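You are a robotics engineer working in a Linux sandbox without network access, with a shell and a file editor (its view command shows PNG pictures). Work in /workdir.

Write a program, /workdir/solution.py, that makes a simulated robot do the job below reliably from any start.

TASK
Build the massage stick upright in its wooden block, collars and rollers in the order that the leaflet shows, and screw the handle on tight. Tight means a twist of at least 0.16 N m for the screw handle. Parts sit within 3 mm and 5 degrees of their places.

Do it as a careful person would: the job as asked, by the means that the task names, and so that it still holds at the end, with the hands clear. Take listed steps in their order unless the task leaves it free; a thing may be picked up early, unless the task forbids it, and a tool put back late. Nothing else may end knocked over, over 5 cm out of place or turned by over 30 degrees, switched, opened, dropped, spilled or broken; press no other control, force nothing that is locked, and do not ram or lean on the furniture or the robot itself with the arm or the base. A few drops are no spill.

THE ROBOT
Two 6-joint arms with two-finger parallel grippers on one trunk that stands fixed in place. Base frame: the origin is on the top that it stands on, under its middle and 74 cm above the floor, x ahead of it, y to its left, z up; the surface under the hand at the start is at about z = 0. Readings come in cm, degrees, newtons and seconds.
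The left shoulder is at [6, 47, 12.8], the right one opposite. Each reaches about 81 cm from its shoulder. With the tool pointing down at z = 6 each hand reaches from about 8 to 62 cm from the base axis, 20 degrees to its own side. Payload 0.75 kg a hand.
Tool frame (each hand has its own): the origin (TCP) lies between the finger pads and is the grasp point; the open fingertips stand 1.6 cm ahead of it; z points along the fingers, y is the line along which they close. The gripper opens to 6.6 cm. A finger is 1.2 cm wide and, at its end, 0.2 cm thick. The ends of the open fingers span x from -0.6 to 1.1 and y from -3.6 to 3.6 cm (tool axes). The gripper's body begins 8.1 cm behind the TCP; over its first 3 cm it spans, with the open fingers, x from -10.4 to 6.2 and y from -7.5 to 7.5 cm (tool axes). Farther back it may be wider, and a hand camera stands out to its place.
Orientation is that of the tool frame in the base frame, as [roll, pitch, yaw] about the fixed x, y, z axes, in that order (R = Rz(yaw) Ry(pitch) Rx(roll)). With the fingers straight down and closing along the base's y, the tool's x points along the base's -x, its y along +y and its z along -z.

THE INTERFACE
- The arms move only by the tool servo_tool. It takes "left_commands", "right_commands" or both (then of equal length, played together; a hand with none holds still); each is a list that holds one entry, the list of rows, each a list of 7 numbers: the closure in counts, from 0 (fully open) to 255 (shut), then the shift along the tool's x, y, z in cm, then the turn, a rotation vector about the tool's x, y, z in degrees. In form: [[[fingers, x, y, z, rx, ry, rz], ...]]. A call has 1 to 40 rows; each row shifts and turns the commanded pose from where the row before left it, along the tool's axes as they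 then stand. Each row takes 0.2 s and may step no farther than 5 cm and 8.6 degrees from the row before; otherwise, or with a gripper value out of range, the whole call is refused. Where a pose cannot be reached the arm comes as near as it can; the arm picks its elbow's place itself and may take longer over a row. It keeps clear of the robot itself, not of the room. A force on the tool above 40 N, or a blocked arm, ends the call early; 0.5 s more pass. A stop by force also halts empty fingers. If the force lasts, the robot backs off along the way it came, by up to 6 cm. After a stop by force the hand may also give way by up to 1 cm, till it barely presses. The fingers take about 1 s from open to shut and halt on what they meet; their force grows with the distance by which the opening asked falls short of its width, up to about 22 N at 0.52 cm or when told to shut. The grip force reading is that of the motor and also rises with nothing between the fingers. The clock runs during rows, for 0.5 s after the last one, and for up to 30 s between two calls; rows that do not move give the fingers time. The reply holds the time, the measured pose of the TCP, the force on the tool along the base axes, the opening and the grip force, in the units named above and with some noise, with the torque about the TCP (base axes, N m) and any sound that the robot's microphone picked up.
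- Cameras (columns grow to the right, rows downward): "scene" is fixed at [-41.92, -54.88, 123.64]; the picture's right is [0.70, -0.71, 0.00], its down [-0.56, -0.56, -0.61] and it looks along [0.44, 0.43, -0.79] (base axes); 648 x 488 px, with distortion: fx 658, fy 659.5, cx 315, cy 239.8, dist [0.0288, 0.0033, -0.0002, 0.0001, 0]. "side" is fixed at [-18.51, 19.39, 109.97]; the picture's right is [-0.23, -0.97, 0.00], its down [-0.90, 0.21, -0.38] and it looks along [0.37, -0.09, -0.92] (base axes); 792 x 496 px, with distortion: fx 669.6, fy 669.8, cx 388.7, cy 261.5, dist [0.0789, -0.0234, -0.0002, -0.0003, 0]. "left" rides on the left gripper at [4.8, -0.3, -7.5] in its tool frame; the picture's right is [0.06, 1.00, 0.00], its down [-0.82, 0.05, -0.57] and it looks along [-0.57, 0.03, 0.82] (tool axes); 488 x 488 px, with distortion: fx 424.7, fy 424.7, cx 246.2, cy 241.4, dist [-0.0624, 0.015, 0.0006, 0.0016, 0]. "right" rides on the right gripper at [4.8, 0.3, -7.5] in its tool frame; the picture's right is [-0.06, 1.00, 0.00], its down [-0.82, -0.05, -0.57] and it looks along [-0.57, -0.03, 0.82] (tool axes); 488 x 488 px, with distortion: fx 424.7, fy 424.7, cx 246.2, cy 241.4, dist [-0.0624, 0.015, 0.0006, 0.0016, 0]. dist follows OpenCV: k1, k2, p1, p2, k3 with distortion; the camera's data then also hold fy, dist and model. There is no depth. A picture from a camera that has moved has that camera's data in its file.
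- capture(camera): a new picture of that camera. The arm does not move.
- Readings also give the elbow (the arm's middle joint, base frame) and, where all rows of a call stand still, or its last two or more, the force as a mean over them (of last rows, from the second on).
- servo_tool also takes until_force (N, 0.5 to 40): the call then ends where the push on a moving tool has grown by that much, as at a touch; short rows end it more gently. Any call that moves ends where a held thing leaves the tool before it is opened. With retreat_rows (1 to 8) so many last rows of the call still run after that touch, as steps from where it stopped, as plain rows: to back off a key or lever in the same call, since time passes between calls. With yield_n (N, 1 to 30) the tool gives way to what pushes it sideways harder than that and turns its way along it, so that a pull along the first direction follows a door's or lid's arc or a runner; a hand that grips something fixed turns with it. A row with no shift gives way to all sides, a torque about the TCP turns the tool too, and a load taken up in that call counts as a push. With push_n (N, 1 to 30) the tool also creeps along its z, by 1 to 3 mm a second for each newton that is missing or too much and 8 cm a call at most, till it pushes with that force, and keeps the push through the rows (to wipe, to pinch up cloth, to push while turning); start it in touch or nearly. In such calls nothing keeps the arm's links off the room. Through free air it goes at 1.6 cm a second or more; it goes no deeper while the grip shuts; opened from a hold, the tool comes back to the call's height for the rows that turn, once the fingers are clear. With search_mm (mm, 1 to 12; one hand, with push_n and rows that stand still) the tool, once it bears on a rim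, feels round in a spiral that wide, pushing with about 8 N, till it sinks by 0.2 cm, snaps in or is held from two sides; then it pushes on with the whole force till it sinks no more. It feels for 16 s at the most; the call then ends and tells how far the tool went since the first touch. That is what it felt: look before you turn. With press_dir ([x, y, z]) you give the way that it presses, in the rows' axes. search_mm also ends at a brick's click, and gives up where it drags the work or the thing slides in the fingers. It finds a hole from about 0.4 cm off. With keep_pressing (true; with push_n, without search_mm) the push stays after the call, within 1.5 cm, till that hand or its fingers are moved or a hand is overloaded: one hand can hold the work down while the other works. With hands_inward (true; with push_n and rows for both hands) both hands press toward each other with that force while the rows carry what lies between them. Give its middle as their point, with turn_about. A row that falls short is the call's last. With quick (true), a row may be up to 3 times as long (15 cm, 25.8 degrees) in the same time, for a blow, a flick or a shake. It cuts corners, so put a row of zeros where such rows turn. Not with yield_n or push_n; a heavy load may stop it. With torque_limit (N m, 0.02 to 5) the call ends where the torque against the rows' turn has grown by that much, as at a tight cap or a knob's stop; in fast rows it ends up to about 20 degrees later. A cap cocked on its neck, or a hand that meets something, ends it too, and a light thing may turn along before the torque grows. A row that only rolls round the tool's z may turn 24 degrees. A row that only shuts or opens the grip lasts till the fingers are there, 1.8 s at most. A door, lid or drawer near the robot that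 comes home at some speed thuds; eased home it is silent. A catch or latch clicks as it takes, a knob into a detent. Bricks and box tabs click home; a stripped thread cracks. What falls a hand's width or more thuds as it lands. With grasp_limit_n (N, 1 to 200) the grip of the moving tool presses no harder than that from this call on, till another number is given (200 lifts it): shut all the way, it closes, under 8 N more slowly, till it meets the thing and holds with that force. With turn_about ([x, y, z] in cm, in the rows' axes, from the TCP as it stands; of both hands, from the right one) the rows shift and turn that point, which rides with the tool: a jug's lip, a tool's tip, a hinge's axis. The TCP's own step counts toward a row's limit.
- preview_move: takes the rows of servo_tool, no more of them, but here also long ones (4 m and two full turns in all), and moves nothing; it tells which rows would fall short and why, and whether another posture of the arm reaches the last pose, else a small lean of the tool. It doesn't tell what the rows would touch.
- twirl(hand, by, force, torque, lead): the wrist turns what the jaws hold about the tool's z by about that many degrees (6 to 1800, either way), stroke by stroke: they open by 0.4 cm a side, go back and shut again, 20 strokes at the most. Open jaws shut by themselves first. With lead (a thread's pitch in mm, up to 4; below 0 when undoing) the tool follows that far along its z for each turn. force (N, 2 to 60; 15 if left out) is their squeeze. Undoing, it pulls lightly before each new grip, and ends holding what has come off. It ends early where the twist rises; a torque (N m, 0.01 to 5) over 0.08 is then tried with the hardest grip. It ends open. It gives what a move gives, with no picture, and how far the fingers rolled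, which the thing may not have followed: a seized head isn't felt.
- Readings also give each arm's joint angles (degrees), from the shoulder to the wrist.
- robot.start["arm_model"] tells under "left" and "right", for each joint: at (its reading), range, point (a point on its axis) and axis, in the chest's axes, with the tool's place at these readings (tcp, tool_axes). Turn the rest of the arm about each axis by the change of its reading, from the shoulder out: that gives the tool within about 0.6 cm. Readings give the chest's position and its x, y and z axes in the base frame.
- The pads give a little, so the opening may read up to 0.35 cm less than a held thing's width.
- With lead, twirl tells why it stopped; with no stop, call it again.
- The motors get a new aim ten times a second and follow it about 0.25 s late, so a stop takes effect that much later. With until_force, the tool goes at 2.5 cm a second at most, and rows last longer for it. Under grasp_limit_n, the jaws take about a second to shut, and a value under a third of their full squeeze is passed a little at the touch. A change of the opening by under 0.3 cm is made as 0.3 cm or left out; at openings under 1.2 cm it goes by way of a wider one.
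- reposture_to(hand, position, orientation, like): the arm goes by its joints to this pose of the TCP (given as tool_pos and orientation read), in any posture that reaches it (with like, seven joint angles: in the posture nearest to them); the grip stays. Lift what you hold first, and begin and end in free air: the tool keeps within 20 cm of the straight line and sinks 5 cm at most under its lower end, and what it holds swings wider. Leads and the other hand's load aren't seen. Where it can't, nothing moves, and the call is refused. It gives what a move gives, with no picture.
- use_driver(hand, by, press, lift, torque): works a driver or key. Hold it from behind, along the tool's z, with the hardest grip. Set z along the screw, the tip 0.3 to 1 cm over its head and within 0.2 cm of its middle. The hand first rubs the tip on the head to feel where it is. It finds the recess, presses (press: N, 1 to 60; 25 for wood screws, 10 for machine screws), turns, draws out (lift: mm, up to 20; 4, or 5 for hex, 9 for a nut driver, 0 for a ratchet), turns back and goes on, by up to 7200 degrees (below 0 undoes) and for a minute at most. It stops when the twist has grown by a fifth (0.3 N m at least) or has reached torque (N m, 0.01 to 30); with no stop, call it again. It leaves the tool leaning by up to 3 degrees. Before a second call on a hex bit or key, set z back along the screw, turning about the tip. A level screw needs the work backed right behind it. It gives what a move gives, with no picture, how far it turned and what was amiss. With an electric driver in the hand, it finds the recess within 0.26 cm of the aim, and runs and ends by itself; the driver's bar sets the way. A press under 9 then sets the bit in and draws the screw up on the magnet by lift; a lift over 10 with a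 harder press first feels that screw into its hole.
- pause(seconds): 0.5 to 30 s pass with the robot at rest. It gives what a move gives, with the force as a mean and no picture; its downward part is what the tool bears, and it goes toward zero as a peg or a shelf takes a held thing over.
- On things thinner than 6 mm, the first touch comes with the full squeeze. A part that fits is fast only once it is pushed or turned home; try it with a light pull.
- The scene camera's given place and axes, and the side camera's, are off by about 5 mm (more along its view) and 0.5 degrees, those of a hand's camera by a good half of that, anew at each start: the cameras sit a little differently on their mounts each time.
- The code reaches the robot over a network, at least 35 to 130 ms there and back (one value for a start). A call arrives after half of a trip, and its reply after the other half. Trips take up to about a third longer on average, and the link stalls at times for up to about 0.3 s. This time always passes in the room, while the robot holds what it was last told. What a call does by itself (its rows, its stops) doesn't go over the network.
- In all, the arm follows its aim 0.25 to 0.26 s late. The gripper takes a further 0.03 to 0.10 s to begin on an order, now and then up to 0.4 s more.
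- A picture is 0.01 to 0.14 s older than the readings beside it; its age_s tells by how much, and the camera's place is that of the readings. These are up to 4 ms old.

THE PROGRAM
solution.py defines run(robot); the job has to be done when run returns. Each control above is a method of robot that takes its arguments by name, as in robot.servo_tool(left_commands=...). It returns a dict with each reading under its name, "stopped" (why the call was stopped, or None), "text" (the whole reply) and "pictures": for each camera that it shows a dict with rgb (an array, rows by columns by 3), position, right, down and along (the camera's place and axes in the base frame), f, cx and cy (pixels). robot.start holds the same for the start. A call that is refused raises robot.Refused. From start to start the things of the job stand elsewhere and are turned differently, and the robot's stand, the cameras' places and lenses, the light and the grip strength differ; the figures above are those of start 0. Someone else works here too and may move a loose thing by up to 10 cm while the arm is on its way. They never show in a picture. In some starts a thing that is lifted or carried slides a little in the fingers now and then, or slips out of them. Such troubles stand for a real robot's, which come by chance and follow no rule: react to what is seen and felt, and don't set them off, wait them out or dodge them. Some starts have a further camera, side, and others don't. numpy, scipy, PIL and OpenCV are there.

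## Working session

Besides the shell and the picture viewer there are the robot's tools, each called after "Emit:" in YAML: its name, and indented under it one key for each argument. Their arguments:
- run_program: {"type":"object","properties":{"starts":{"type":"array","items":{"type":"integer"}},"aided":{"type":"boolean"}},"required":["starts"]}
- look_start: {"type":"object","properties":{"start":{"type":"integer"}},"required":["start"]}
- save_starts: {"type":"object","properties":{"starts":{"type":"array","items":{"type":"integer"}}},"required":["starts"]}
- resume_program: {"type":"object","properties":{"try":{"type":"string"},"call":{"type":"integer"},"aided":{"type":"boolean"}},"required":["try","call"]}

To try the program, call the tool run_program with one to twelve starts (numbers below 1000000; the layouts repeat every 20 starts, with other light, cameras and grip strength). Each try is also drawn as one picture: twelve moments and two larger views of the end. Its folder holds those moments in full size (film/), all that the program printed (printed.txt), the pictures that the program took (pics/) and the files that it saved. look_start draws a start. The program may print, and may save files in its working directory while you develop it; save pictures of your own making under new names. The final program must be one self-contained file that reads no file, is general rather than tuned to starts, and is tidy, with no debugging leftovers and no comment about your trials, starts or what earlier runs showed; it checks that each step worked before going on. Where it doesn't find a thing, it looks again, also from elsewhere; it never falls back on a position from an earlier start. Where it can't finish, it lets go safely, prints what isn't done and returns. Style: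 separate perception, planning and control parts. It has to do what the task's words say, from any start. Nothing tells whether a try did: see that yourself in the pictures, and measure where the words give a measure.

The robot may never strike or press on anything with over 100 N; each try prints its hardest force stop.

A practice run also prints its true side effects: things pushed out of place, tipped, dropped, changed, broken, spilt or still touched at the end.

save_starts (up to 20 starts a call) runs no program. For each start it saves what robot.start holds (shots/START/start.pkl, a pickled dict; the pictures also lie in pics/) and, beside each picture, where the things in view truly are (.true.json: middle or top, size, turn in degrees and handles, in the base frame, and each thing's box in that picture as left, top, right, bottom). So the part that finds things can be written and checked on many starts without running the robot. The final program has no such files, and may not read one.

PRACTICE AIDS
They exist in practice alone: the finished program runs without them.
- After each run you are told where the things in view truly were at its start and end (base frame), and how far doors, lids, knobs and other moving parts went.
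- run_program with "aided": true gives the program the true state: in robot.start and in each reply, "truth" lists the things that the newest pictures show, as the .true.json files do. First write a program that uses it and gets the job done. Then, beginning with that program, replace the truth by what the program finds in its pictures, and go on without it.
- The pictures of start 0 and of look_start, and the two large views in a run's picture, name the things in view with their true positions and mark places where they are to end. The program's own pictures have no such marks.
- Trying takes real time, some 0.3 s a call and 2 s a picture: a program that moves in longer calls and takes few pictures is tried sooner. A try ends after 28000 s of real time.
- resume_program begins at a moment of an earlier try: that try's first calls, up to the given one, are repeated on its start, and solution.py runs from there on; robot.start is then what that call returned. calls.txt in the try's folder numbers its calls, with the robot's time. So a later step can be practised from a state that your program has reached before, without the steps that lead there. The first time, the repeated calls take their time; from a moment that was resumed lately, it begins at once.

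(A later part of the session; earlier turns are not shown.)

```bash
cd /workdir; awk -F'[][]' '$2>=403 && $2<=424 || $2>=680' runs/025_start50/log.txt | grep -v "creep\|  part " | sed 's/array//g' | cut -c1-210; for r in 51 52 53 54 55; do echo == $r; grep "twist\|STOPPED" runs/025_start$r/log.txt | tail -11 | sed 's/array//g' | cut -c1-175; done
```

```text
[403]    GAP 0.90 [13.41 -0.07 27.48] [([13.6, 0.0, 32.2], -121.0, 0)]
[405]     travel left [19.03  3.16 10.38] [-51.  40.  82. -62.  82. 123.] miss [ 0.23  0.05 -0.42]
[406]     foot foot[13.53 -0.1   7.43][0. 0. 1.]q0.71 foot[13.53 -0.01  7.4 ][0. 0. 1.]q1.00
[413]       twist [0.11 0.05] [0. 0.] 0 0 [(([-0.5,  0. ,  1.8]), 2.87, 27.7), (([ 0.4, -2.3,  7. ]), 2.83, 27.8)]
[417] STROKE 73.62 25.62
[418]     travel right [10.62 -6.21 34.41] [  96.   -9.   97.  -40.   43. -133.] miss [0.12 0.14 0.64]
[419]       settle [ 0.01  0.27 -0.58] [-0.03  0.61  0.42 -0.79 -0.73  0.49]
[420]       settle [-0.04  0.01 -0.26] [ 0.01  0.09  0.31 -0.07 -0.21 -0.27]
[421]     regrip handle[13.43 -0.15 32.13][-0. -0.  1.]q0.88 [ 0.03 -0.08  0.23] [([13.6, -0.1, 32.2], -162.0, 0)] [([13.6, -0.1, 14.6], -93.0, 0)] [([13.5, 0.0, 2.3], -90.0, 0)]
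[422]       settle [ 0.03 -0.15 -0.25] [ 0.1  -0.14  0.58 -0.71 -0.01  1.24]
[423]       settle [-0.1  -0.06 -0.03] [ 0.07 -0.13  0.13  0.3  -0.02 -0.46]
[680]       settle [0.06 0.03 0.02] [ 0.3   0.04  0.11 -2.06 -0.06  2.29]
[682]       twist [0.12 0.09] [0.01 0.03] 0 0 [(([ 0.3, -0.1,  2. ]), 2.87, 28.4), (([ 1.1, -2.6, -0.5]), 2.83, 28.0)]
[685]     regrip handle[13.26 -0.47 32.61][0. 0. 1.]q0.74 [-0.15 -0.4   0.71] [([13.4, -0.4, 31.5], -60.0, 1)] [([13.4, -0.2, 14.6], -95.0, 1)] [([13.5, 0.0, 2.3], -90.0, 0)]
[686]       settle [-0.07 -0.04 -0.12] [ 0.21 -0.07  0.32 -0.81 -0.13  0.4 ]
[688]       twist [0.26 0.16] [0.15 0.1 ] 0 0 [(([ 0.4, -0.3,  2.3]), 2.87, 28.2), (([ 1. , -3. , -0.4]), 2.87, 28.0)]
[691]     regrip handle[13.2  -0.44 32.51][-0. -0.  1.]q0.74 [-0.21 -0.36  0.61] [([13.4, -0.3, 31.5], -107.0, 1)] [([13.4, -0.2, 14.6], -95.0, 1)] [([13.5, 0.0, 2.3], -90.0, 0)]
[692]       settle [-0.06 -0.03 -0.14] [ 0.15  0.01  0.18 -0.43  0.06  0.18]
[694] STOPPED stopped in row 3 (right hand): the torque grew by the amount asked; the commanded pose is now the measured one
[694]       twist [-0.31 -0.2 ] [-0.43 -0.26] 8 0 [(([-0.9,  0. , -1.6]), 2.87, 28.4), (([0.2, 1.1, 2.6]), 2.87, 27.8)]
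[695]       twist [0.32 0.2 ] [0.21 0.14] 8 1 [(([-1.2, -0.4,  1.2]), 2.87, 28.4), (([ 0.8, -1.2,  0. ]), 2.87, 27.9)]
[696]       twist [0.37 0.24] [0.26 0.18] 8 2 [(([-0.8,  1.6,  0. ]), 2.87, 27.7), (([ 1., -2.,  0.]), 2.87, 28.1)]
[697]       twist [0.38 0.21] [0.27 0.15] 8 3 [(([ 0.6, -0.8,  1.2]), 2.87, 28.7), (([ 0.9, -1.8,  0.4]), 2.87, 27.9)]
[698]       twist [0.33 0.19] [0.22 0.13] 7 4 [(([0.1, 1.8, 0.2]), 2.87, 27.8), (([ 0.1, -1.7, -0.3]), 2.87, 27.5)]
[699]       twist [0.3 0.2] [0.18 0.14] 8 5 [(([-0.4, -1. ,  0.3]), 2.89, 28.0), (([ 0. , -2.2, -0.3]), 2.87, 28.3)]
[700]       twist [0.3  0.15] [0.18 0.09] 7 6 [(([-0.3,  1.8,  1.1]), 2.87, 28.4), (([ 0.1, -2.8, -0.9]), 2.85, 28.0)]
[701]       twist [0.35 0.13] [0.23 0.07] 6 7 [(([0.6, 1.3, 0.4]), 2.87, 28.5), (([ 1.1, -1.8, -0.2]), 2.85, 28.1)]
[702]       twist [0.4 0.2] [0.28 0.14] 8 8 [(([0.2, 2.2, 0.4]), 2.87, 28.3), (([ 0.7, -1.9,  0.4]), 2.85, 28.0)]
[703]       twist [0.44 0.34] [0.32 0.28] 8 9 [(([-0.5, -1.6, -1.5]), 2.89, 28.4), (([ 0.4, -1.6,  0.1]), 2.83, 28.2)]
[704]       twist [0.19 0.1 ] [0.07 0.04] 7 10 [(([-0.7, -0.8, -2.4]), 2.83, 27.9), (([ 0.3, -2.9,  0.2]), 2.83, 28.3)]
[705]       twist [0.2 0.1] [0.08 0.04] 6 11 [(([-1.4, -1.7, -3. ]), 2.79, 27.9), (([-0.2, -2.3,  0.3]), 2.83, 27.8)]
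[706]       twist [0.23 0.15] [0.11 0.09] 5 12 [(([-0.8, -1.9, -3.3]), 2.75, 27.8), (([-0.1, -1.6,  0.8]), 2.83, 27.8)]
[707]       twist [0.32 0.24] [0.2  0.18] 8 13 [(([ 0. , -1. , -1.3]), 2.75, 27.7), (([ 1.2, -1.3, -0.1]), 2.83, 27.5)]
[710]     regrip handle[12.94 -0.78 32.61][-0.02 -0.02  1.  ]q0.77 [-0.47 -0.7   0.71] [([13.1, -0.7, 31.5], -142.0, 2)] [([13.3, -0.2, 14.6], -111.0, 2)] [([13.5, 0.1, 2.3], -90.0, 0)]
[711]       settle [-0.02 -0.09 -0.18] [ 0.01 -0.07  0.26  0.12  0.05 -0.31]
[713]       twist [0.11 0.02] [-0.01 -0.04] 7 14 [(([-1.4, -1.1,  2.6]), 2.72, 28.0), (([ 0.9,  0.1, -0.1]), 2.83, 28.2)]
[714]       twist [0.23 0.15] [0.11 0.09] 6 15 [(([-1.1, -1.3, -0.4]), 2.68, 28.3), (([ 0.7, -2.1, -0.1]), 2.83, 28.5)]
[715]       twist [0.19 0.11] [0.07 0.05] 5 16 [(([-1.6, -0.5, -1.2]), 2.64, 27.7), (([ 0.2, -2. , -0.4]), 2.83, 28.1)]
[716]       twist [0.28 0.18] [0.16 0.12] 4 17 [(([-1.6, -0.9, -1. ]), 2.62, 27.7), (([ 0.5, -2.7, -0.6]), 2.83, 27.8)]
[717]       twist [0.34 0.23] [0.22 0.17] 8 18 [(([-1.4, -2.3, -2.8]), 2.6, 28.1), (([ 0.6, -1.2, -0.4]), 2.83, 27.5)]
[718]       twist [0.42 0.29] [0.3  0.23] 8 19 [(([-1.1, -2.5, -0.9]), 2.58, 27.7), (([ 0.6, -1.7, -0.1]), 2.83, 27.8)]
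[719]       twist [0.41 0.25] [0.29 0.19] 8 20 [(([-0.3, -2.5, -1.5]), 2.6, 27.5), (([ 1.8, -2.2, -0.5]), 2.83, 28.1)]
[720]       twist [0.35 0.19] [0.23 0.13] 7 21 [(([-1.5, -1.6, -1.5]), 2.58, 27.8), (([ 0.9, -1.4,  0. ]), 2.83, 28.1)]
[721]       twist [0.5 0.3] [0.38 0.24] 8 22 [(([ 0. , -2.3,  1. ]), 2.56, 28.4), (([ 0.8, -0.6,  0.6]), 2.83, 27.9)]
[722]       twist [0.56 0.4 ] [0.44 0.34] 8 23 [(([-0.2, -3.3,  0.2]), 2.56, 27.7), (([1. , 0. , 0.3]), 2.83, 27.8)]
[724] TURNED 2312.86 True
[729]     travel left [19.99  7.52 32.5 ] [-59.  18.  56. -24.  97.  69.] miss [ 0.01 -0.07  0.04]
[730] GAP 0.25 [([14.2, 0.5, 31.5], -167.0, 0)] [([14.2, 0.5, 14.6], -136.0, 0)]
[731]     travel left [24.27 36.43 35.68] [-30. -22.  85.  -0. 100.   0.] miss [ 0.32 -0.21 -0.65]
[732]     travel right [ 24.28 -36.45  35.67] [ 30. -22.  85.  -0. 100.   0.] miss [-0.05  0.1   0.21]
[732] END real 2367.98 cpu 96.26
== 51
[624]       twist [ 0.06 -0.08] [ 0.   -0.09] 0 0 [(([ 0.5, -0.5, -0.7]), 2.72, 32.8), (([1.7, 4.1, 4.1]), 2.84, 33.3)]
[631]       twist [0.08 0.01] [0.02 0.  ] 0 0 [(([1. , 1.4, 3.1]), 2.72, 32.5), (([1.1, 2.2, 6.7]), 2.84, 32.7)]
[637]       twist [0.1  0.09] [0.04 0.08] 0 0 [(([0.5, 3.3, 3.9]), 2.72, 32.8), (([-0.3,  2.4,  5.3]), 2.84, 33.2)]
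[643]       twist [0.25 0.17] [0.19 0.16] 8 1 [(([0.3, 1.9, 0.2]), 2.72, 33.2), (([0.7, 2.2, 4.5]), 2.84, 33.3)]
[648]       twist [0.31 0.24] [0.25 0.23] 8 2 [(([1.2, 1.8, 3. ]), 2.72, 33.1), (([2.9, 5.2, 6.4]), 2.84, 33.6)]
[649]       twist [0.31 0.31] [0.25 0.3 ] 8 3 [(([0.7, 3.2, 2.6]), 2.72, 33.1), (([2.8, 5.1, 7.4]), 2.84, 33.3)]
[650]       twist [0.4  0.21] [0.34 0.2 ] 8 4 [(([0.4, 0.8, 0.8]), 2.72, 33.5), (([2.2, 4.3, 5.7]), 2.84, 32.8)]
[651]       twist [0.35 0.18] [0.29 0.17] 8 5 [(([ 2.2, -0.4, -0.1]), 2.72, 33.4), (([2.2, 5.1, 5.6]), 2.84, 32.8)]
[652]       twist [0.39 0.25] [0.33 0.24] 8 6 [(([ 0.9, -0.4,  1.3]), 2.72, 33.1), (([2.1, 4.5, 4.4]), 2.84, 33.2)]
[653]       twist [0.49 0.26] [0.43 0.25] 8 7 [(([ 2.3, -0.6,  0.5]), 2.72, 32.7), (([2.2, 4.4, 6.2]), 2.84, 33.1)]
[654]       twist [0.41 0.28] [0.35 0.27] 8 8 [(([ 1.8, -0.1, -0.3]), 2.64, 32.7), (([1.8, 4.3, 5.5]), 2.84, 33.3)]
== 52
[561]       twist [0.1  0.14] [0.04 0.09] 0 0 [(([ 1.6, -3.5, -0.8]), 2.86, 32.9), (([2.1, 3.9, 3.1]), 2.85, 33.0)]
[567] STOPPED stopped in row 20 (right hand): the torque grew by the amount asked; the commanded pose is now the measured one
[567]       twist [-0.27 -0.12] [-0.33 -0.18] 8 0 [(([-0.7, -1.6, -0.5]), 2.87, 33.1), (([-1.4, -1.3, -1.1]), 2.83, 33.2)]
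[568]       twist [0.29 0.2 ] [0.23 0.15] 8 1 [(([0.7, 0.7, 1.3]), 2.86, 32.6), (([1.6, 2.1, 3.7]), 2.83, 32.7)]
[569]       twist [0.35 0.26] [0.29 0.21] 8 2 [(([0.9, 0.8, 2.3]), 2.86, 32.8), (([2. , 3. , 2.3]), 2.83, 33.0)]
[570]       twist [0.31 0.18] [0.25 0.13] 7 3 [(([0.1, 2.6, 1.6]), 2.86, 33.5), (([1.7, 1.4, 2.8]), 2.83, 33.1)]
[571]       twist [0.36 0.22] [0.3  0.17] 8 4 [(([1.3, 1.9, 0.7]), 2.86, 33.2), (([1. , 2.6, 2.8]), 2.83, 33.1)]
[577]       twist [0.45 0.33] [0.39 0.28] 8 5 [(([1.2, 2.1, 1.1]), 2.86, 32.8), (([4. , 2.6, 8.1]), 2.84, 33.0)]
[578]       twist [0.46 0.32] [0.4  0.27] 8 6 [(([0.5, 0.7, 2.6]), 2.86, 32.5), (([2.9, 4.4, 7.4]), 2.85, 33.2)]
[579]       twist [0.51 0.44] [0.45 0.39] 8 7 [(([ 1.3, -0.8,  2.1]), 2.86, 33.1), (([3. , 4.2, 7.6]), 2.84, 32.9)]
[580]       twist [0.52 0.48] [0.46 0.43] 8 8 [(([ 1. , -2.4, -0.7]), 2.87, 32.7), (([3.7, 4.8, 6.8]), 2.83, 32.9)]
== 53
[531]       twist [0.35 0.21] [0.26 0.17] 8 1 [(([-3.3,  2.7, -7.5]), 2.85, 26.4), (([-1.6, -2.2,  1.9]), 2.77, 25.8)]
[537]       twist [0.27 0.17] [0.18 0.13] 7 2 [(([-1.4,  1.3, -0.9]), 2.89, 26.1), (([-1. , -1.4,  0.8]), 2.77, 25.9)]
[538]       twist [0.33 0.22] [0.24 0.18] 8 3 [(([-1.1,  0.7, -1.3]), 2.89, 26.2), (([-1.1, -0.9,  1.8]), 2.77, 26.1)]
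[539]       twist [0.34 0.19] [0.25 0.15] 8 4 [(([-1.8,  1.3,  0.3]), 2.89, 26.0), (([-1.4, -0.5,  0.9]), 2.77, 25.9)]
[540]       twist [ 0.1  -0.04] [ 0.01 -0.08] 7 5 [(([-1. ,  0.4, -0.4]), 2.89, 26.0), (([-0.3, -1.3, -0.5]), 2.74, 26.1)]
[541]       twist [0.32 0.13] [0.23 0.09] 6 6 [(([-1.9,  1.3, -0.4]), 2.89, 26.0), (([-1. ,  1.2, -0.4]), 2.7, 26.0)]
[542]       twist [0.4  0.16] [0.31 0.12] 5 7 [(([-1.3,  1.4,  0.3]), 2.89, 25.4), (([-1.7,  1.9,  0.7]), 2.7, 26.2)]
[543]       twist [0.37 0.19] [0.27 0.15] 8 8 [(([-1.9,  1.8,  0.3]), 2.89, 26.2), (([-1.2,  0.2,  0.3]), 2.66, 26.2)]
[544]       twist [0.45 0.21] [0.35 0.17] 8 9 [(([-1.2,  0.9, -0.3]), 2.89, 25.9), (([-0.6,  1.2,  0.3]), 2.62, 25.8)]
[545]       twist [0.44 0.29] [0.34 0.25] 8 10 [(([-0.9,  1.3, -0.1]), 2.89, 25.8), (([-1.9, -0.2, -1. ]), 2.62, 26.0)]
[546]       twist [0.42 0.31] [0.32 0.27] 8 11 [(([-0.5,  1.8,  0.2]), 2.89, 25.9), (([-1. ,  0. ,  0.3]), 2.62, 26.2)]
== 54
[539]       twist [ 0.08 -0.01] [ 0.   -0.07] 0 0 [(([ 1. , -1. ,  0.1]), 2.76, 21.0), (([2.6, 2.6, 3.5]), 2.88, 20.9)]
[545] STOPPED stopped in row 15 (right hand): the torque grew by the amount asked; the commanded pose is now the measured one
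[545]       twist [-0.21 -0.13] [-0.29 -0.19] 8 0 [(([-1.3, -0.2, -1.1]), 2.74, 21.2), (([-2.2, -2.5,  0.9]), 2.86, 20.6)]
[546]       twist [0.34 0.26] [0.27 0.21] 8 1 [(([ 0.3, -3.2,  0.8]), 2.74, 21.0), (([2.3, 3.3, 4. ]), 2.86, 21.0)]
[547]       twist [0.16 0.09] [0.08 0.04] 7 2 [(([ 0.1, -2.6,  0.7]), 2.71, 20.8), (([1.2, 4.1, 3.1]), 2.86, 21.1)]
[548]       twist [0.25 0.22] [0.17 0.16] 8 3 [(([-0.5, -2.6,  0.4]), 2.66, 21.7), (([2.5, 3.6, 2.3]), 2.86, 21.3)]
[549]       twist [0.32 0.26] [0.24 0.2 ] 8 4 [(([-0.6, -1.6, -0.5]), 2.64, 20.9), (([0.7, 4.2, 2.2]), 2.86, 20.8)]
[550]       twist [0.33 0.35] [0.25 0.29] 8 5 [(([-0.1, -3.4,  0.3]), 2.64, 21.0), (([1.5, 2.5, 2.7]), 2.86, 21.2)]
[551]       twist [0.33 0.24] [0.25 0.18] 8 6 [(([-1.2, -1. , -0.5]), 2.62, 20.6), (([2.4, 2.9, 3.1]), 2.86, 20.8)]
[552]       twist [0.34 0.27] [0.26 0.21] 8 7 [(([-0.5, -2.4,  0.7]), 2.62, 20.5), (([2.6, 3.5, 2.5]), 2.86, 20.7)]
[553]       twist [0.4  0.31] [0.32 0.25] 8 8 [(([-0.7, -2.4, -0.4]), 2.62, 20.9), (([2.6, 2.2, 2.7]), 2.86, 20.9)]
== 55
[589]       twist [0.11 0.09] [0.04 0.03] 0 0 [(([ 2.1, -4.7, -0.1]), 2.72, 22.3), (([1.7, 3.2, 3.6]), 2.86, 22.4)]
[594] STOPPED stopped in row 16 (right hand): the torque grew by the amount asked; the commanded pose is now the measured one
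[594]       twist [-0.29 -0.05] [-0.36 -0.11] 8 0 [(([ 0. , -2.2,  0.1]), 2.65, 21.5), (([-1.9, -1.7, -0.8]), 2.86, 21.9)]
[595]       twist [0.34 0.18] [0.27 0.12] 7 1 [(([-2. ,  1.1,  0.7]), 2.62, 21.6), (([2.4, 3.3, 3.8]), 2.86, 21.8)]
[596]       twist [0.33 0.28] [0.26 0.22] 8 2 [(([-0.5, -0.3,  0. ]), 2.65, 21.9), (([1.2, 3.8, 2.8]), 2.86, 21.7)]
[597]       twist [0.4 0.3] [0.33 0.24] 8 3 [(([-0.8, -1.4, -0.1]), 2.62, 21.8), (([0.4, 3.4, 2.1]), 2.86, 22.1)]
[598]       twist [0.39 0.35] [0.32 0.29] 8 4 [(([-0.2, -2.1, -1. ]), 2.62, 21.6), (([1.8, 4.3, 2. ]), 2.86, 22.2)]
[599]       twist [0.47 0.38] [0.4  0.32] 8 5 [(([-0.4, -1.1, -0.3]), 2.62, 21.9), (([1. , 3. , 1.8]), 2.86, 22.5)]
[600]       twist [0.49 0.39] [0.42 0.33] 8 6 [(([-0.7, -2.8, -0.4]), 2.62, 22.4), (([0.9, 4. , 3.1]), 2.86, 21.7)]
[601]       twist [0.49 0.45] [0.42 0.39] 8 7 [(([-0.1, -2.5,  0.4]), 2.62, 21.9), (([0.9, 3.6, 2.6]), 2.86, 22.2)]
[602]       twist [0.41 0.36] [0.34 0.3 ] 8 8 [(([ 0.1, -2.5,  0. ]), 2.62, 22.0), (([0.1, 3.7, 3.6]), 2.86, 22.4)]
```

```bash
cd /workdir && cat build.sh && wc -l src/*.py && cat src/e_task.py
```

```text
#!/bin/sh
cd /workdir
if [ "$1" = final ]; then cat src/[a-e]_*.py | grep -v '#D$' > solution.py; else cat src/[a-e]_*.py src/z_dev.py > solution.py; fi
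   238 src/a_geometry.py
   519 src/b_perception.py
   375 src/c_planning.py
   174 src/d_control.py
   520 src/e_task.py
   213 src/p0.py
   114 src/z_dev.py
  2153 total


# ======================================================================================
# The job
# ======================================================================================

# Where the right hand looks over the table from, as x, y, azimuth and tilt; the left mirrors it.
SURVEY = [(26, -32, 5, 35), (18, -26, -10, 60), (18, -14, 20, 65), (14, -10, 60, 25), (22, -2, 100, 50),
          (26, -12, 140, 20), (9, -6, 120, 35), (9, -26, 150, 30), (12, -18, 200, 10)]
SURVEY_HEIGHT = 36.0


class Job:
    """The steps of the job. Each one names the step to go on with as soon as it cannot be repeated."""

    def __init__(self, robot):
        link = Link(robot)
        self.arms = [Arm(link, side) for side in ("left", "right")]
        self.scene = Scene([arm.chain.shoulder for arm in self.arms])
        self.planner = Planner(self.scene, self.arms)
        self.step, self.arm = self.survey, self.arms[0]
        self.order, self.failures = [], []
        self.tours = self.line_ups = self.azimuth = self.turned = 0
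        self.threaded, self.twist = False, Twist()

    @property
    def helper(self):
        return self.planner.other(self.arm)

    @property
    def missing(self):
        return self.order[len(self.scene.stack):]

    @property
    def mount(self):
        return self.seat_handle if self.missing == ["handle"] else self.thread

    # ---------------------------------------------------------------- getting about

    def nearest_first(self, point):
        return sorted(self.arms, key=lambda arm: norm(arm.chain.shoulder - point))

    def at_stud(self, arm):
        if not arm.load:
            return False
        offset = arm.load.moved(arm.tool).mouth - self.scene.stud
        return norm(offset * FLAT) < 1.5 and offset[2] < 2.2

    def lift_off(self, arm):
        """Takes a load that is on the rod's tip, or just over it, straight up and clear."""
        for _ in range(4):
            if self.at_stud(arm):
                arm.line(shifted(arm.tool, 3 * UP))

    def travel(self, arm, goal):
        for _ in range(2):
            arm.sweep(self.planner.path(arm, arm.chain.solve(goal)))
            log('    travel', arm.side, goal[:3, 3], arm.chain.solve(goal).round(), 'miss', arm.miss(goal))  #D
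            if norm(arm.miss(goal)) < 3.0:
                return
        raise Setback(f"the {arm.side} arm did not get where it was sent")

    def park(self, arm):
        posture = np.array([-30 * np.sign(arm.chain.shoulder[1]), -22, 85, 0, 100, 0.0])
        if np.abs(arm.posture - posture).max() > 8:
            self.travel(arm, arm.chain.tool(posture))

    # ---------------------------------------------------------------- looking

    def look(self, arm):
        picture = arm.picture()
        view = arm.view(picture)
        parts = self.scene.take_in(view)
        arm.calibration.note(arm.read_at(picture), view, parts)
        return view

    def tour(self):
        """Pictures of the whole table, taken from above everything on it, from other places each time."""
        pictures, shift = [], (0, 2, -2, 4)[self.tours % 4]
        self.tours, self.scene.mapped = self.tours + 1, False
        for arm in self.arms:
            self.park(self.planner.other(arm))
            side, height = -np.sign(arm.chain.shoulder[1]), SURVEY_HEIGHT + 2 * bool(arm.load)
            for x, y, azimuth, tilt in SURVEY:
                tool = pose([x + shift, side * y, height], hand_axes(side * (azimuth + 3 * shift), tilt))
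                if self.planner.ranked(arm, [[tool]], arm.load, spare=1.0):
                    self.travel(arm, tool)
                    pictures.append((arm, arm.picture()))
        return pictures

    def calibrate(self, pictures):
        for arm in self.arms:
            own = [picture for taker, picture in pictures if taker is arm]
            arm.wood = wood_colour(own)
            views = [arm.view(picture) for picture in own]
            arm.calibration.set_tips(views[0].rays(find_fingertips(views)) @ views[0].frame[:3, :3])
            for picture in own:
                view = arm.view(picture)
                arm.calibration.note(arm.read_at(picture), view, find_parts(view, RINGS, 0.15))
        calibrate([arm.calibration for arm in self.arms], (0, 4, 2.5, 1.2))

    def map_out(self, views):
        scene, spots = self.scene, grid(np.arange(-5, 50, 0.8), np.arange(-45, 45, 0.8), [0])
        foot = find_foot(views, spots[distance(scene.fixtures + easel(scene.leaflet), spots) > 4], scene.stack_top)
        if foot is None:
            raise Setback("the block is not in sight")
        scene.foot, scene.plate, scene.stud = foot, find_plate(views, foot), foot.centre * FLAT + STUD_TOP * UP
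        scene.parts, scene.mapped = [], True
        for view in views:
            scene.take_in(view)
        check_scene(scene)  #D

    def survey(self):
        for arm in self.arms:
            arm.rise(SURVEY_HEIGHT)
        pictures = self.tour()
        self.calibrate(pictures)
        views = [arm.view(picture) for arm, picture in pictures]
        self.scene.leaflet = find_leaflet(views, grid(range(10, 60, 3), range(-51, 52, 3), range(120, 241, 10)))
        if self.scene.leaflet is None:
            raise Setback("the leaflet is not in sight")
        self.map_out(views)
        self.order, self.step = self.read_order(views), self.thread
        log('ORDER', ''.join(k[0] for k in self.order))  #D

    def resurvey(self):
        self.map_out([arm.view(picture) for arm, picture in self.tour()])
        self.step = self.mount

    def read_order(self, views):
        """Reads the leaflet's panels, and goes closer to those that have not been seen well."""
        scene, eyes = self.scene, []
        for _ in range(12):
            place = scene.leaflet
            rollers = [read_roller(views, place, middle) for middle in ROLLER_PANELS]
            wanted = [DISC] if disc_merit(views, place) < 0.35 else ROLLER_PANELS[[not kind for kind in rollers]]
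            if not len(wanted):
                return ["collar"] + rollers + ["collar", "handle"]
            point, azimuths = page_points(place, wanted)[0], place[2] + np.arange(140, 221, 20)
            lookouts = [(arm, tool) for arm in self.nearest_first(point)
                        for tool in self.planner.lookouts(arm, point, 36, (35, 55), azimuths)
                        if all(norm(tool[:3, 3] - eye) > 3 for eye in eyes)]
            for arm, tool in lookouts[:1]:
                eyes.append(tool[:3, 3])
                self.travel(arm, tool)
                views.append(self.look(arm))
                better = find_leaflet(views, place + grid(range(-4, 5, 2), range(-12, 13, 2), (-6, 0, 6)))
                scene.leaflet = place if better is None else better
        raise Setback("the leaflet could not be read")

    def watch(self, arm, point, length, dips):
        """Views of a point from up to three sides, each taken only when it is asked for."""
        eyes = []
        for tool in self.planner.lookouts(arm, point, length, dips):
            eye = carry(tool, arm.calibration.mount[:3, 3])
            if len(eyes) < 3 and all(norm(eye - other) > 5 for other in eyes):
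                eyes.append(eye)
                with suppress(NoWay):
                    self.travel(arm, tool)
                    yield self.look(arm)

    def search(self):
        """Looks over the table, outwards from the working hand, till every part that is missing is known."""
        scene, spots = self.scene, self.planner.search_spots()
        spots = spots[np.argsort(norm(spots - self.arm.tool[:3, 3]))]
        while len(spots) and any(len(scene.loose(kind)) < self.missing.count(kind) for kind in self.missing):
            views = (view for arm in self.nearest_first(spots[0]) for view in self.watch(arm, spots[0], 40, (55, 75)))
            view = next(views, None)
            log('  search', spots[0], len(spots), [part.kind for part in scene.parts])  #D
            spots = spots[1:][~scene.shows(view, spots)[1:]] if view else spots[1:]

    # ---------------------------------------------------------------- taking a part

    def pick(self, arm, part, grasp):
        self.arm = arm
        self.failures.append(grasp)
        self.travel(arm, backed(grasp, APPROACH))
        for standoff in (APPROACH, 3.0):
            arm.settle(backed(grasp, standoff), 0.15 * standoff)
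            view = self.look(arm)
            fit = fit_part(view, part, UP)
            centre = view.on_level(unit(fit.centre - view.position), part.centre[2])
            log('    pick', fit, centre - part.centre)  #D
            if fit.quality < 0.6 or norm(centre - part.centre) > 1.2 or norm(fit.centre - centre) > 1.5:
                self.scene.parts = [other for other in self.scene.parts if other is not part]
                raise Setback(f"the {part.kind} is no longer where it was")
            if standoff == APPROACH and self.scene.contradicts(part):
                raise Setback(f"the {part.kind} does not lie as it seemed to")
            grasp = shifted(pivoted(grasp, swing(part.axis * FLAT, fit.axis * FLAT), part.centre), centre - part.centre)
            part = Part(part.kind, centre, fit.axis)
            if not self.planner.ranked(arm, [[backed(grasp, 3.0), grasp]], without=part, least=0.0, spare=1.0):
                raise Setback(f"there is no room to take the {part.kind} that way")
        arm.closure = closure_for(opening(part.kind))
        if arm.creep(grasp, grasp[:3, 2], 0.7, 2.5) < 0.6:
            arm.grip(SHUT)
        log('    grip', arm.reading('grip_width'))  #D
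        if not arm.grips(part.kind):
            arm.grip(0)
            arm.line(backed(arm.tool, APPROACH))
            self.look(arm)
            raise Setback(f"the fingers missed the {part.kind}")
        self.failures.pop()
        self.scene.parts = [other for other in self.scene.parts if norm(other.centre - part.centre) > 2.0]
        arm.load = gripped(part, arm.tool)
        arm.line(shifted(arm.tool, 6 * UP))

    def put_down(self, arm):
        tool = next(filter(self.untried, self.planner.set_downs(arm, arm.load)), None)
        if tool is None:
            raise Setback(f"there is no room to put the {arm.load.kind} down")
        self.failures.append(tool)
        self.travel(arm, shifted(tool, 6 * UP))
        arm.settle(shifted(tool, 2.5 * UP), 0.5)
        arm.creep(tool, -UP, 0.5)
        self.failures.pop()
        self.scene.parts.append(arm.load.moved(tool).settled())
        self.release(arm)
        self.look(arm)

    @staticmethod
    def release(arm):
        arm.grip(0)
        arm.load = None
        arm.line(backed(arm.tool, RETREAT))

    def untried(self, tool):
        return all(np.abs((tool - other) * [5, 5, 5, 1]).max() > 1.2 for other in self.failures)

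    def fetch(self, kind):
        """Gets a part of that kind into a hand that can mount it. One that lies badly is laid better first."""
        for _ in range(2):
            for _, arm, part, grasp in self.planner.fetchings(self.scene.loose(kind)):
                if self.untried(grasp) and arm.admits(grasp):
                    log('  fetch', arm.side, part, _)  #D
                    self.pick(arm, part, grasp)
                    return
            for arm in self.arms:
                self.park(arm)
        ways = [(merit, arm, part, grasp) for arm in self.arms for part in self.scene.loose(kind)
                for merit, grasp in self.planner.grasps(arm, part, for_mounting=False)]
        for _, arm, part, grasp in best_first(ways):
            if self.untried(grasp) and arm.admits(grasp):
                self.pick(arm, part, grasp)
                self.put_down(arm)
                raise Setback(f"the {kind} had to be laid elsewhere")
        self.failures = []
        raise Setback(f"no {kind} is in sight and in reach")

    def take_next(self):
        """Gets the next part into a hand. One that has failed to go on a few times is taken afresh."""
        if self.arm.load and (self.line_ups >= 3 or not self.planner.mountings(self.arm, self.arm.load)):
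            self.put_down(self.arm)
        if not self.arm.load:
            self.line_ups = 0
            self.search()
            self.fetch(self.missing[0])

    # ---------------------------------------------------------------- the rings

    def check_load(self, picture, over_wood=True):
        """Measures where the load sits in the fingers. Only against wood does it have to stand out."""
        arm, view = self.arm, self.arm.view(picture, past_load=False)
        load = arm.load.moved(view.tool)
        fit = fit_load(view, load)
        log('    load', fit.moved(np.linalg.inv(view.tool)), 'was', arm.load.centre, truth_error(fit))  #D
        if not arm.grips(load.kind) or (over_wood and fit.quality < 0.45):
            raise Setback(f"the {load.kind} does not sit well in the fingers")
        if over_wood or fit.quality > 0.6:
            arm.load = as_load(fit, view.tool)
            if norm(np.cross(fit.axis, load.axis)) > 0.22:
                raise Setback(f"the {load.kind} has swung in the fingers")

    def sight_stud(self):
        """Looks straight down the rod and notes where its tip is."""
        arm, scene = self.arm, self.scene
        self.travel(arm, self.planner.above_stud(arm, self.azimuth))
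        for tolerance, aside in ((0.6, 0.7), (0.3, 0.8), (0.2, 1.2)):
            arm.settle(self.planner.above_stud(arm, self.azimuth), tolerance)
            picture = arm.picture()
            self.check_load(picture)
            view = arm.view(picture)
            stud = find_stud(view, scene.stud)
            if stud is None:
                break
            scene.move_stud(stud)
            if norm((stud - view.position) * FLAT) < aside:
                return
        self.step = self.resurvey
        raise Setback("the rod's tip is not in sight")

    def line_up(self):
        """Brings the load just over the rod's tip, from above, so that the joints lag as they will lower down."""
        arm, planner = self.arm, self.planner
        self.line_ups += 1
        self.check_load(arm.picture(), over_wood=False)
        mountings = planner.mountings(arm, arm.load)
        if not mountings:
            raise Setback("the rod is out of reach")
        self.azimuth = mountings[3 * (self.line_ups - 1) % len(mountings)][1]
        self.sight_stud()
        arm.settle(planner.over_rod(arm.load, self.azimuth, STUD_TOP + 3.0), 0.6)
        arm.creep(planner.over_rod(arm.load, self.azimuth, STUD_TOP + 1.4), -UP, 0.5, 2.0)
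        self.check_load(arm.picture())
        arm.creep(planner.over_rod(arm.load, self.azimuth, STUD_TOP + 0.6), -UP, 0.3)
        goal = planner.over_rod(arm.load, self.azimuth, max(arm.load.moved(arm.tool).mouth[2], STUD_TOP + 0.4))
        arm.settle(goal, 0.1 if arm.load.kind == "handle" else 0.18, 8)

    def thread(self):
        """Lowers the next ring over the rod's tip and lets it slide down."""
        self.take_next()
        arm, scene, kind = self.arm, self.scene, self.missing[0]
        self.threaded = False
        try:
            self.line_up()
            height = max(scene.stack_top + 0.5, STUD_TOP - 4)
            height += arm.creep(self.planner.over_rod(arm.load, self.azimuth, height), -scene.rod_axis, 0.5)
            if height > STUD_TOP - 1.5:
                raise Setback(f"the {kind} did not go onto the rod")
            self.threaded = arm.grips(kind)
        finally:
            if self.threaded or not arm.grips(kind):
                self.step = self.confirm
        self.release(arm)

    def confirm(self):
        """Checks that the ring that left the hand lies on the stack, or at least went down the rod and nowhere else."""
        scene, kind = self.scene, self.missing[0]
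        calibrate([arm.calibration for arm in self.arms], (1.0,))
        place = Part(kind, scene.on_rod(scene.stack_top + HALF[kind]), scene.rod_axis)
        if not any(lies_on_stack(view, place) for view in self.watch(self.arm, place.centre, 28, (40,))):
            self.search()
            if not self.threaded or len(scene.loose(kind)) >= self.missing.count(kind):
                self.step = self.thread
                raise Setback(f"the {kind} is not on the rod")
        scene.stack.append(kind)
        log('ON', kind)  #D
        self.step = self.mount

    # ---------------------------------------------------------------- the handle

    @property
    def collar_top(self):
        return STACK_FOOT + sum(2 * HALF[kind] for kind in self.order[:-1])

    def measure_gap(self):
        """The gap under the handle as the helping hand sees it, or None if there is no handle on the rod."""
        top = self.scene.on_rod(self.collar_top)
        gaps = (handle_gap(view, top) for view in self.watch(self.helper, top + UP, 20, (29,)))
        return next((gap for gap in gaps if gap is not None), None)

    def lower_handle(self):
        """Presses the handle onto the stud. The helping hand's view and the height of the hand must both bear that out."""
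        arm = self.arm
        self.line_up()
        log('   over', truth_of('screw handle'), truth_of('rod'))  #D
        arm.creep(self.planner.over_rod(arm.load, self.azimuth, STUD_TOP - 1.8), -self.scene.rod_axis, 0.25, 1.2)
        gap = self.measure_gap()
        log('   GAP', gap, arm.load.moved(arm.tool).mouth, truth_of('screw handle'))  #D
        if gap is None or not arm.grips("handle"):
            raise Setback("the handle is not over the stud")
        slide = self.collar_top + gap - arm.load.moved(arm.tool).mouth[2]
        if abs(slide) > 0.7:
            arm.load = arm.load.moved(pose(np.clip(slide, -BULGE, BULGE) * arm.load.axis))
            raise Setback("the handle has slid in the fingers")
        if gap > GAP_SEATED + 0.22:
            raise Setback("the handle did not go onto the stud")

    def hold_rod(self):
        helper = self.helper
        for before, at in self.planner.holds(helper)[:1]:
            self.travel(helper, before)
            helper.settle(before, 0.5)
            view = helper.view(helper.picture())  #D
            log('    foot', fit_part(view, self.scene.foot), self.scene.foot)  #D
            helper.creep(at, at[:3, 2], 1.2, 2.0)
            helper.grip(SHUT)
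        if not helper.grips("foot"):
            raise Setback("the rod could not be held")

    def seat_handle(self):
        """Sets the handle on the stud and starts its thread."""
        self.take_next()
        arm, scene, planner = self.arm, self.scene, self.planner
        try:
            self.lower_handle()
        except Setback:
            if self.at_stud(arm) and not arm.grips("handle"):
                scene.stack.append("handle")
                arm.load, self.step = None, self.inspect
            raise
        handle = arm.load.moved(arm.tool)
        scene.stack.append("handle")
        load, arm.load, self.step = arm.load, None, self.screw
        last = planner.stroke(arm, load, self.azimuth)[1]
        arm.arc(planner.over_rod(load, last, handle.mouth[2]), handle.mouth, 4.0)
        self.hold_rod()
        self.twist.note(self.torques())
        self.swing_back(planner.over_rod(load, self.azimuth, handle.mouth[2]), handle.mouth)
        self.release(arm)

    def swing_back(self, tool, centre):
        """Opens the fingers and takes them round the handle."""
        self.arm.grip(closure_for(opening("handle")))
        self.arm.expect_free(self.arm.arc(tool, centre, 8.0))

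    def torques(self):
        """What each of the two wrists feels against the screwing."""
        return np.array([self.arm.reading("wrist_torque")[2], -self.helper.reading("wrist_torque")[2]])

    def regrip(self, tool):
        """Takes the handle on the rod, near that pose. Gives the handle's middle as it was seen."""
        arm = self.arm
        arm.settle(tool, 0.6)
        view, expected = arm.view(arm.picture()), TURNING_GRIP.moved(tool)
        handle = fit_part(view, expected, basis(UP).T[:2])
        log('    regrip', handle, handle.centre - expected.centre, truth_of('screw handle'), truth_of('rod'), truth_of('block'))  #D
        offset = handle.centre - expected.centre
        offset *= FLAT * (handle.quality > 0.6 and norm(offset) < 1.5)
        arm.settle(shifted(tool, offset), 0.25, 2)
        arm.grip(SHUT)
        if not (arm.grips("handle") and self.helper.grips("foot")):
            raise Setback("a hand has lost the stick")
        return expected.centre + offset

    def turn(self, centre, azimuth, last):
        """One stroke, in small steps once the handle bears."""
        arm = self.arm
        while azimuth > last + 4 and self.turning:
            if self.twist.bearing:
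                aim, centre = azimuth - 3, carry(arm.tool, TURNING_GRIP.centre)
                stopped = arm.arc(pivoted(arm.tool, about(2, -3), centre), centre, 3.5)
            else:
                aim, pace = last, 7.0 if self.turned < 0.8 * THREAD else 3.5
                stopped = arm.arc(self.planner.turning(last), centre, pace, torque_limit=Twist.LASTING)
            self.twist.note(self.torques(), stopped)
            reached = aim + (heading(arm.tool[:3, 2]) - aim + 180) % 360 - 180
            self.turned, azimuth = self.turned + max(azimuth - reached, 10), reached

    @property
    def turning(self):
        return not self.twist.tight and self.turned < 1.6 * THREAD

    def screw(self):
        """Turns the handle stroke by stroke against the helping hand."""
        arm, planner, azimuth = self.arm, self.planner, self.azimuth
        self.step, self.turned, self.twist.felt = self.inspect, 0.0, []
        if not self.helper.grips("foot"):
            self.hold_rod()
        first, last = planner.stroke(arm, TURNING_GRIP, azimuth)
        log('STROKE', first, last)  #D
        self.travel(arm, backed(planner.turning(azimuth), RETREAT))
        while self.turning:
            centre = self.regrip(planner.turning(azimuth))
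            self.turn(centre, azimuth, last)
            azimuth = first if self.turning else self.azimuth
            self.swing_back(planner.turning(azimuth), centre)
        log('TURNED', self.turned, self.twist.tight)  #D
        self.release(arm)
        self.release(self.helper)

    def inspect(self):
        """Checks that the handle is tight and all the way down."""
        gap = self.measure_gap()
        log('GAP', gap, truth_of('screw handle'), truth_of('rod'))  #D
        if gap is None:
            self.scene.stack.pop()
            self.step = self.seat_handle
            raise Setback("the handle has come off")
        if not self.twist.tight or gap > GAP_HOME + 0.35:
            self.step = self.screw
            raise Setback("the handle is not screwed home")
        self.step = None

    # ---------------------------------------------------------------- the whole

    def free_hands(self):
        """Opens a hand that has lost its load, and takes the hands off the stick."""
        for arm in (self.arm, self.helper):
            if arm.load and not arm.grips(arm.load.kind):
                arm.load = None
                arm.grip(0)
            elif arm.closure and not arm.load:
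                self.release(arm)
            self.lift_off(arm)

    def build(self):
        setbacks = {}
        while self.step:
            try:
                self.step()
            except Setback as setback:
                log('SETBACK', setback)  #D
                stage = len(self.missing)
                setbacks[stage] = setbacks.get(stage, 0) + 1
                if setbacks[stage] > (15 if self.order else 3):
                    raise
                with suppress(Setback):
                    self.free_hands()

    def withdraw(self):
        """Lays down what the hands still hold and takes them clear."""
        with suppress(Setback):
            self.free_hands()
        for _ in range(3):
            with suppress(Setback):
                if self.arm.load:
                    self.put_down(self.arm)
        for arm in self.arms:
            with suppress(Setback):
                self.park(arm)


def run(robot):
    job = Job(robot)
    try:
        job.build()
        print("The stick is built and its handle is tight.")
    except Setback as setback:
        print(f"Not done: {setback}. On the rod: {', '.join(job.scene.stack) or 'nothing'}. The handle is not tight.")
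    job.withdraw()
```

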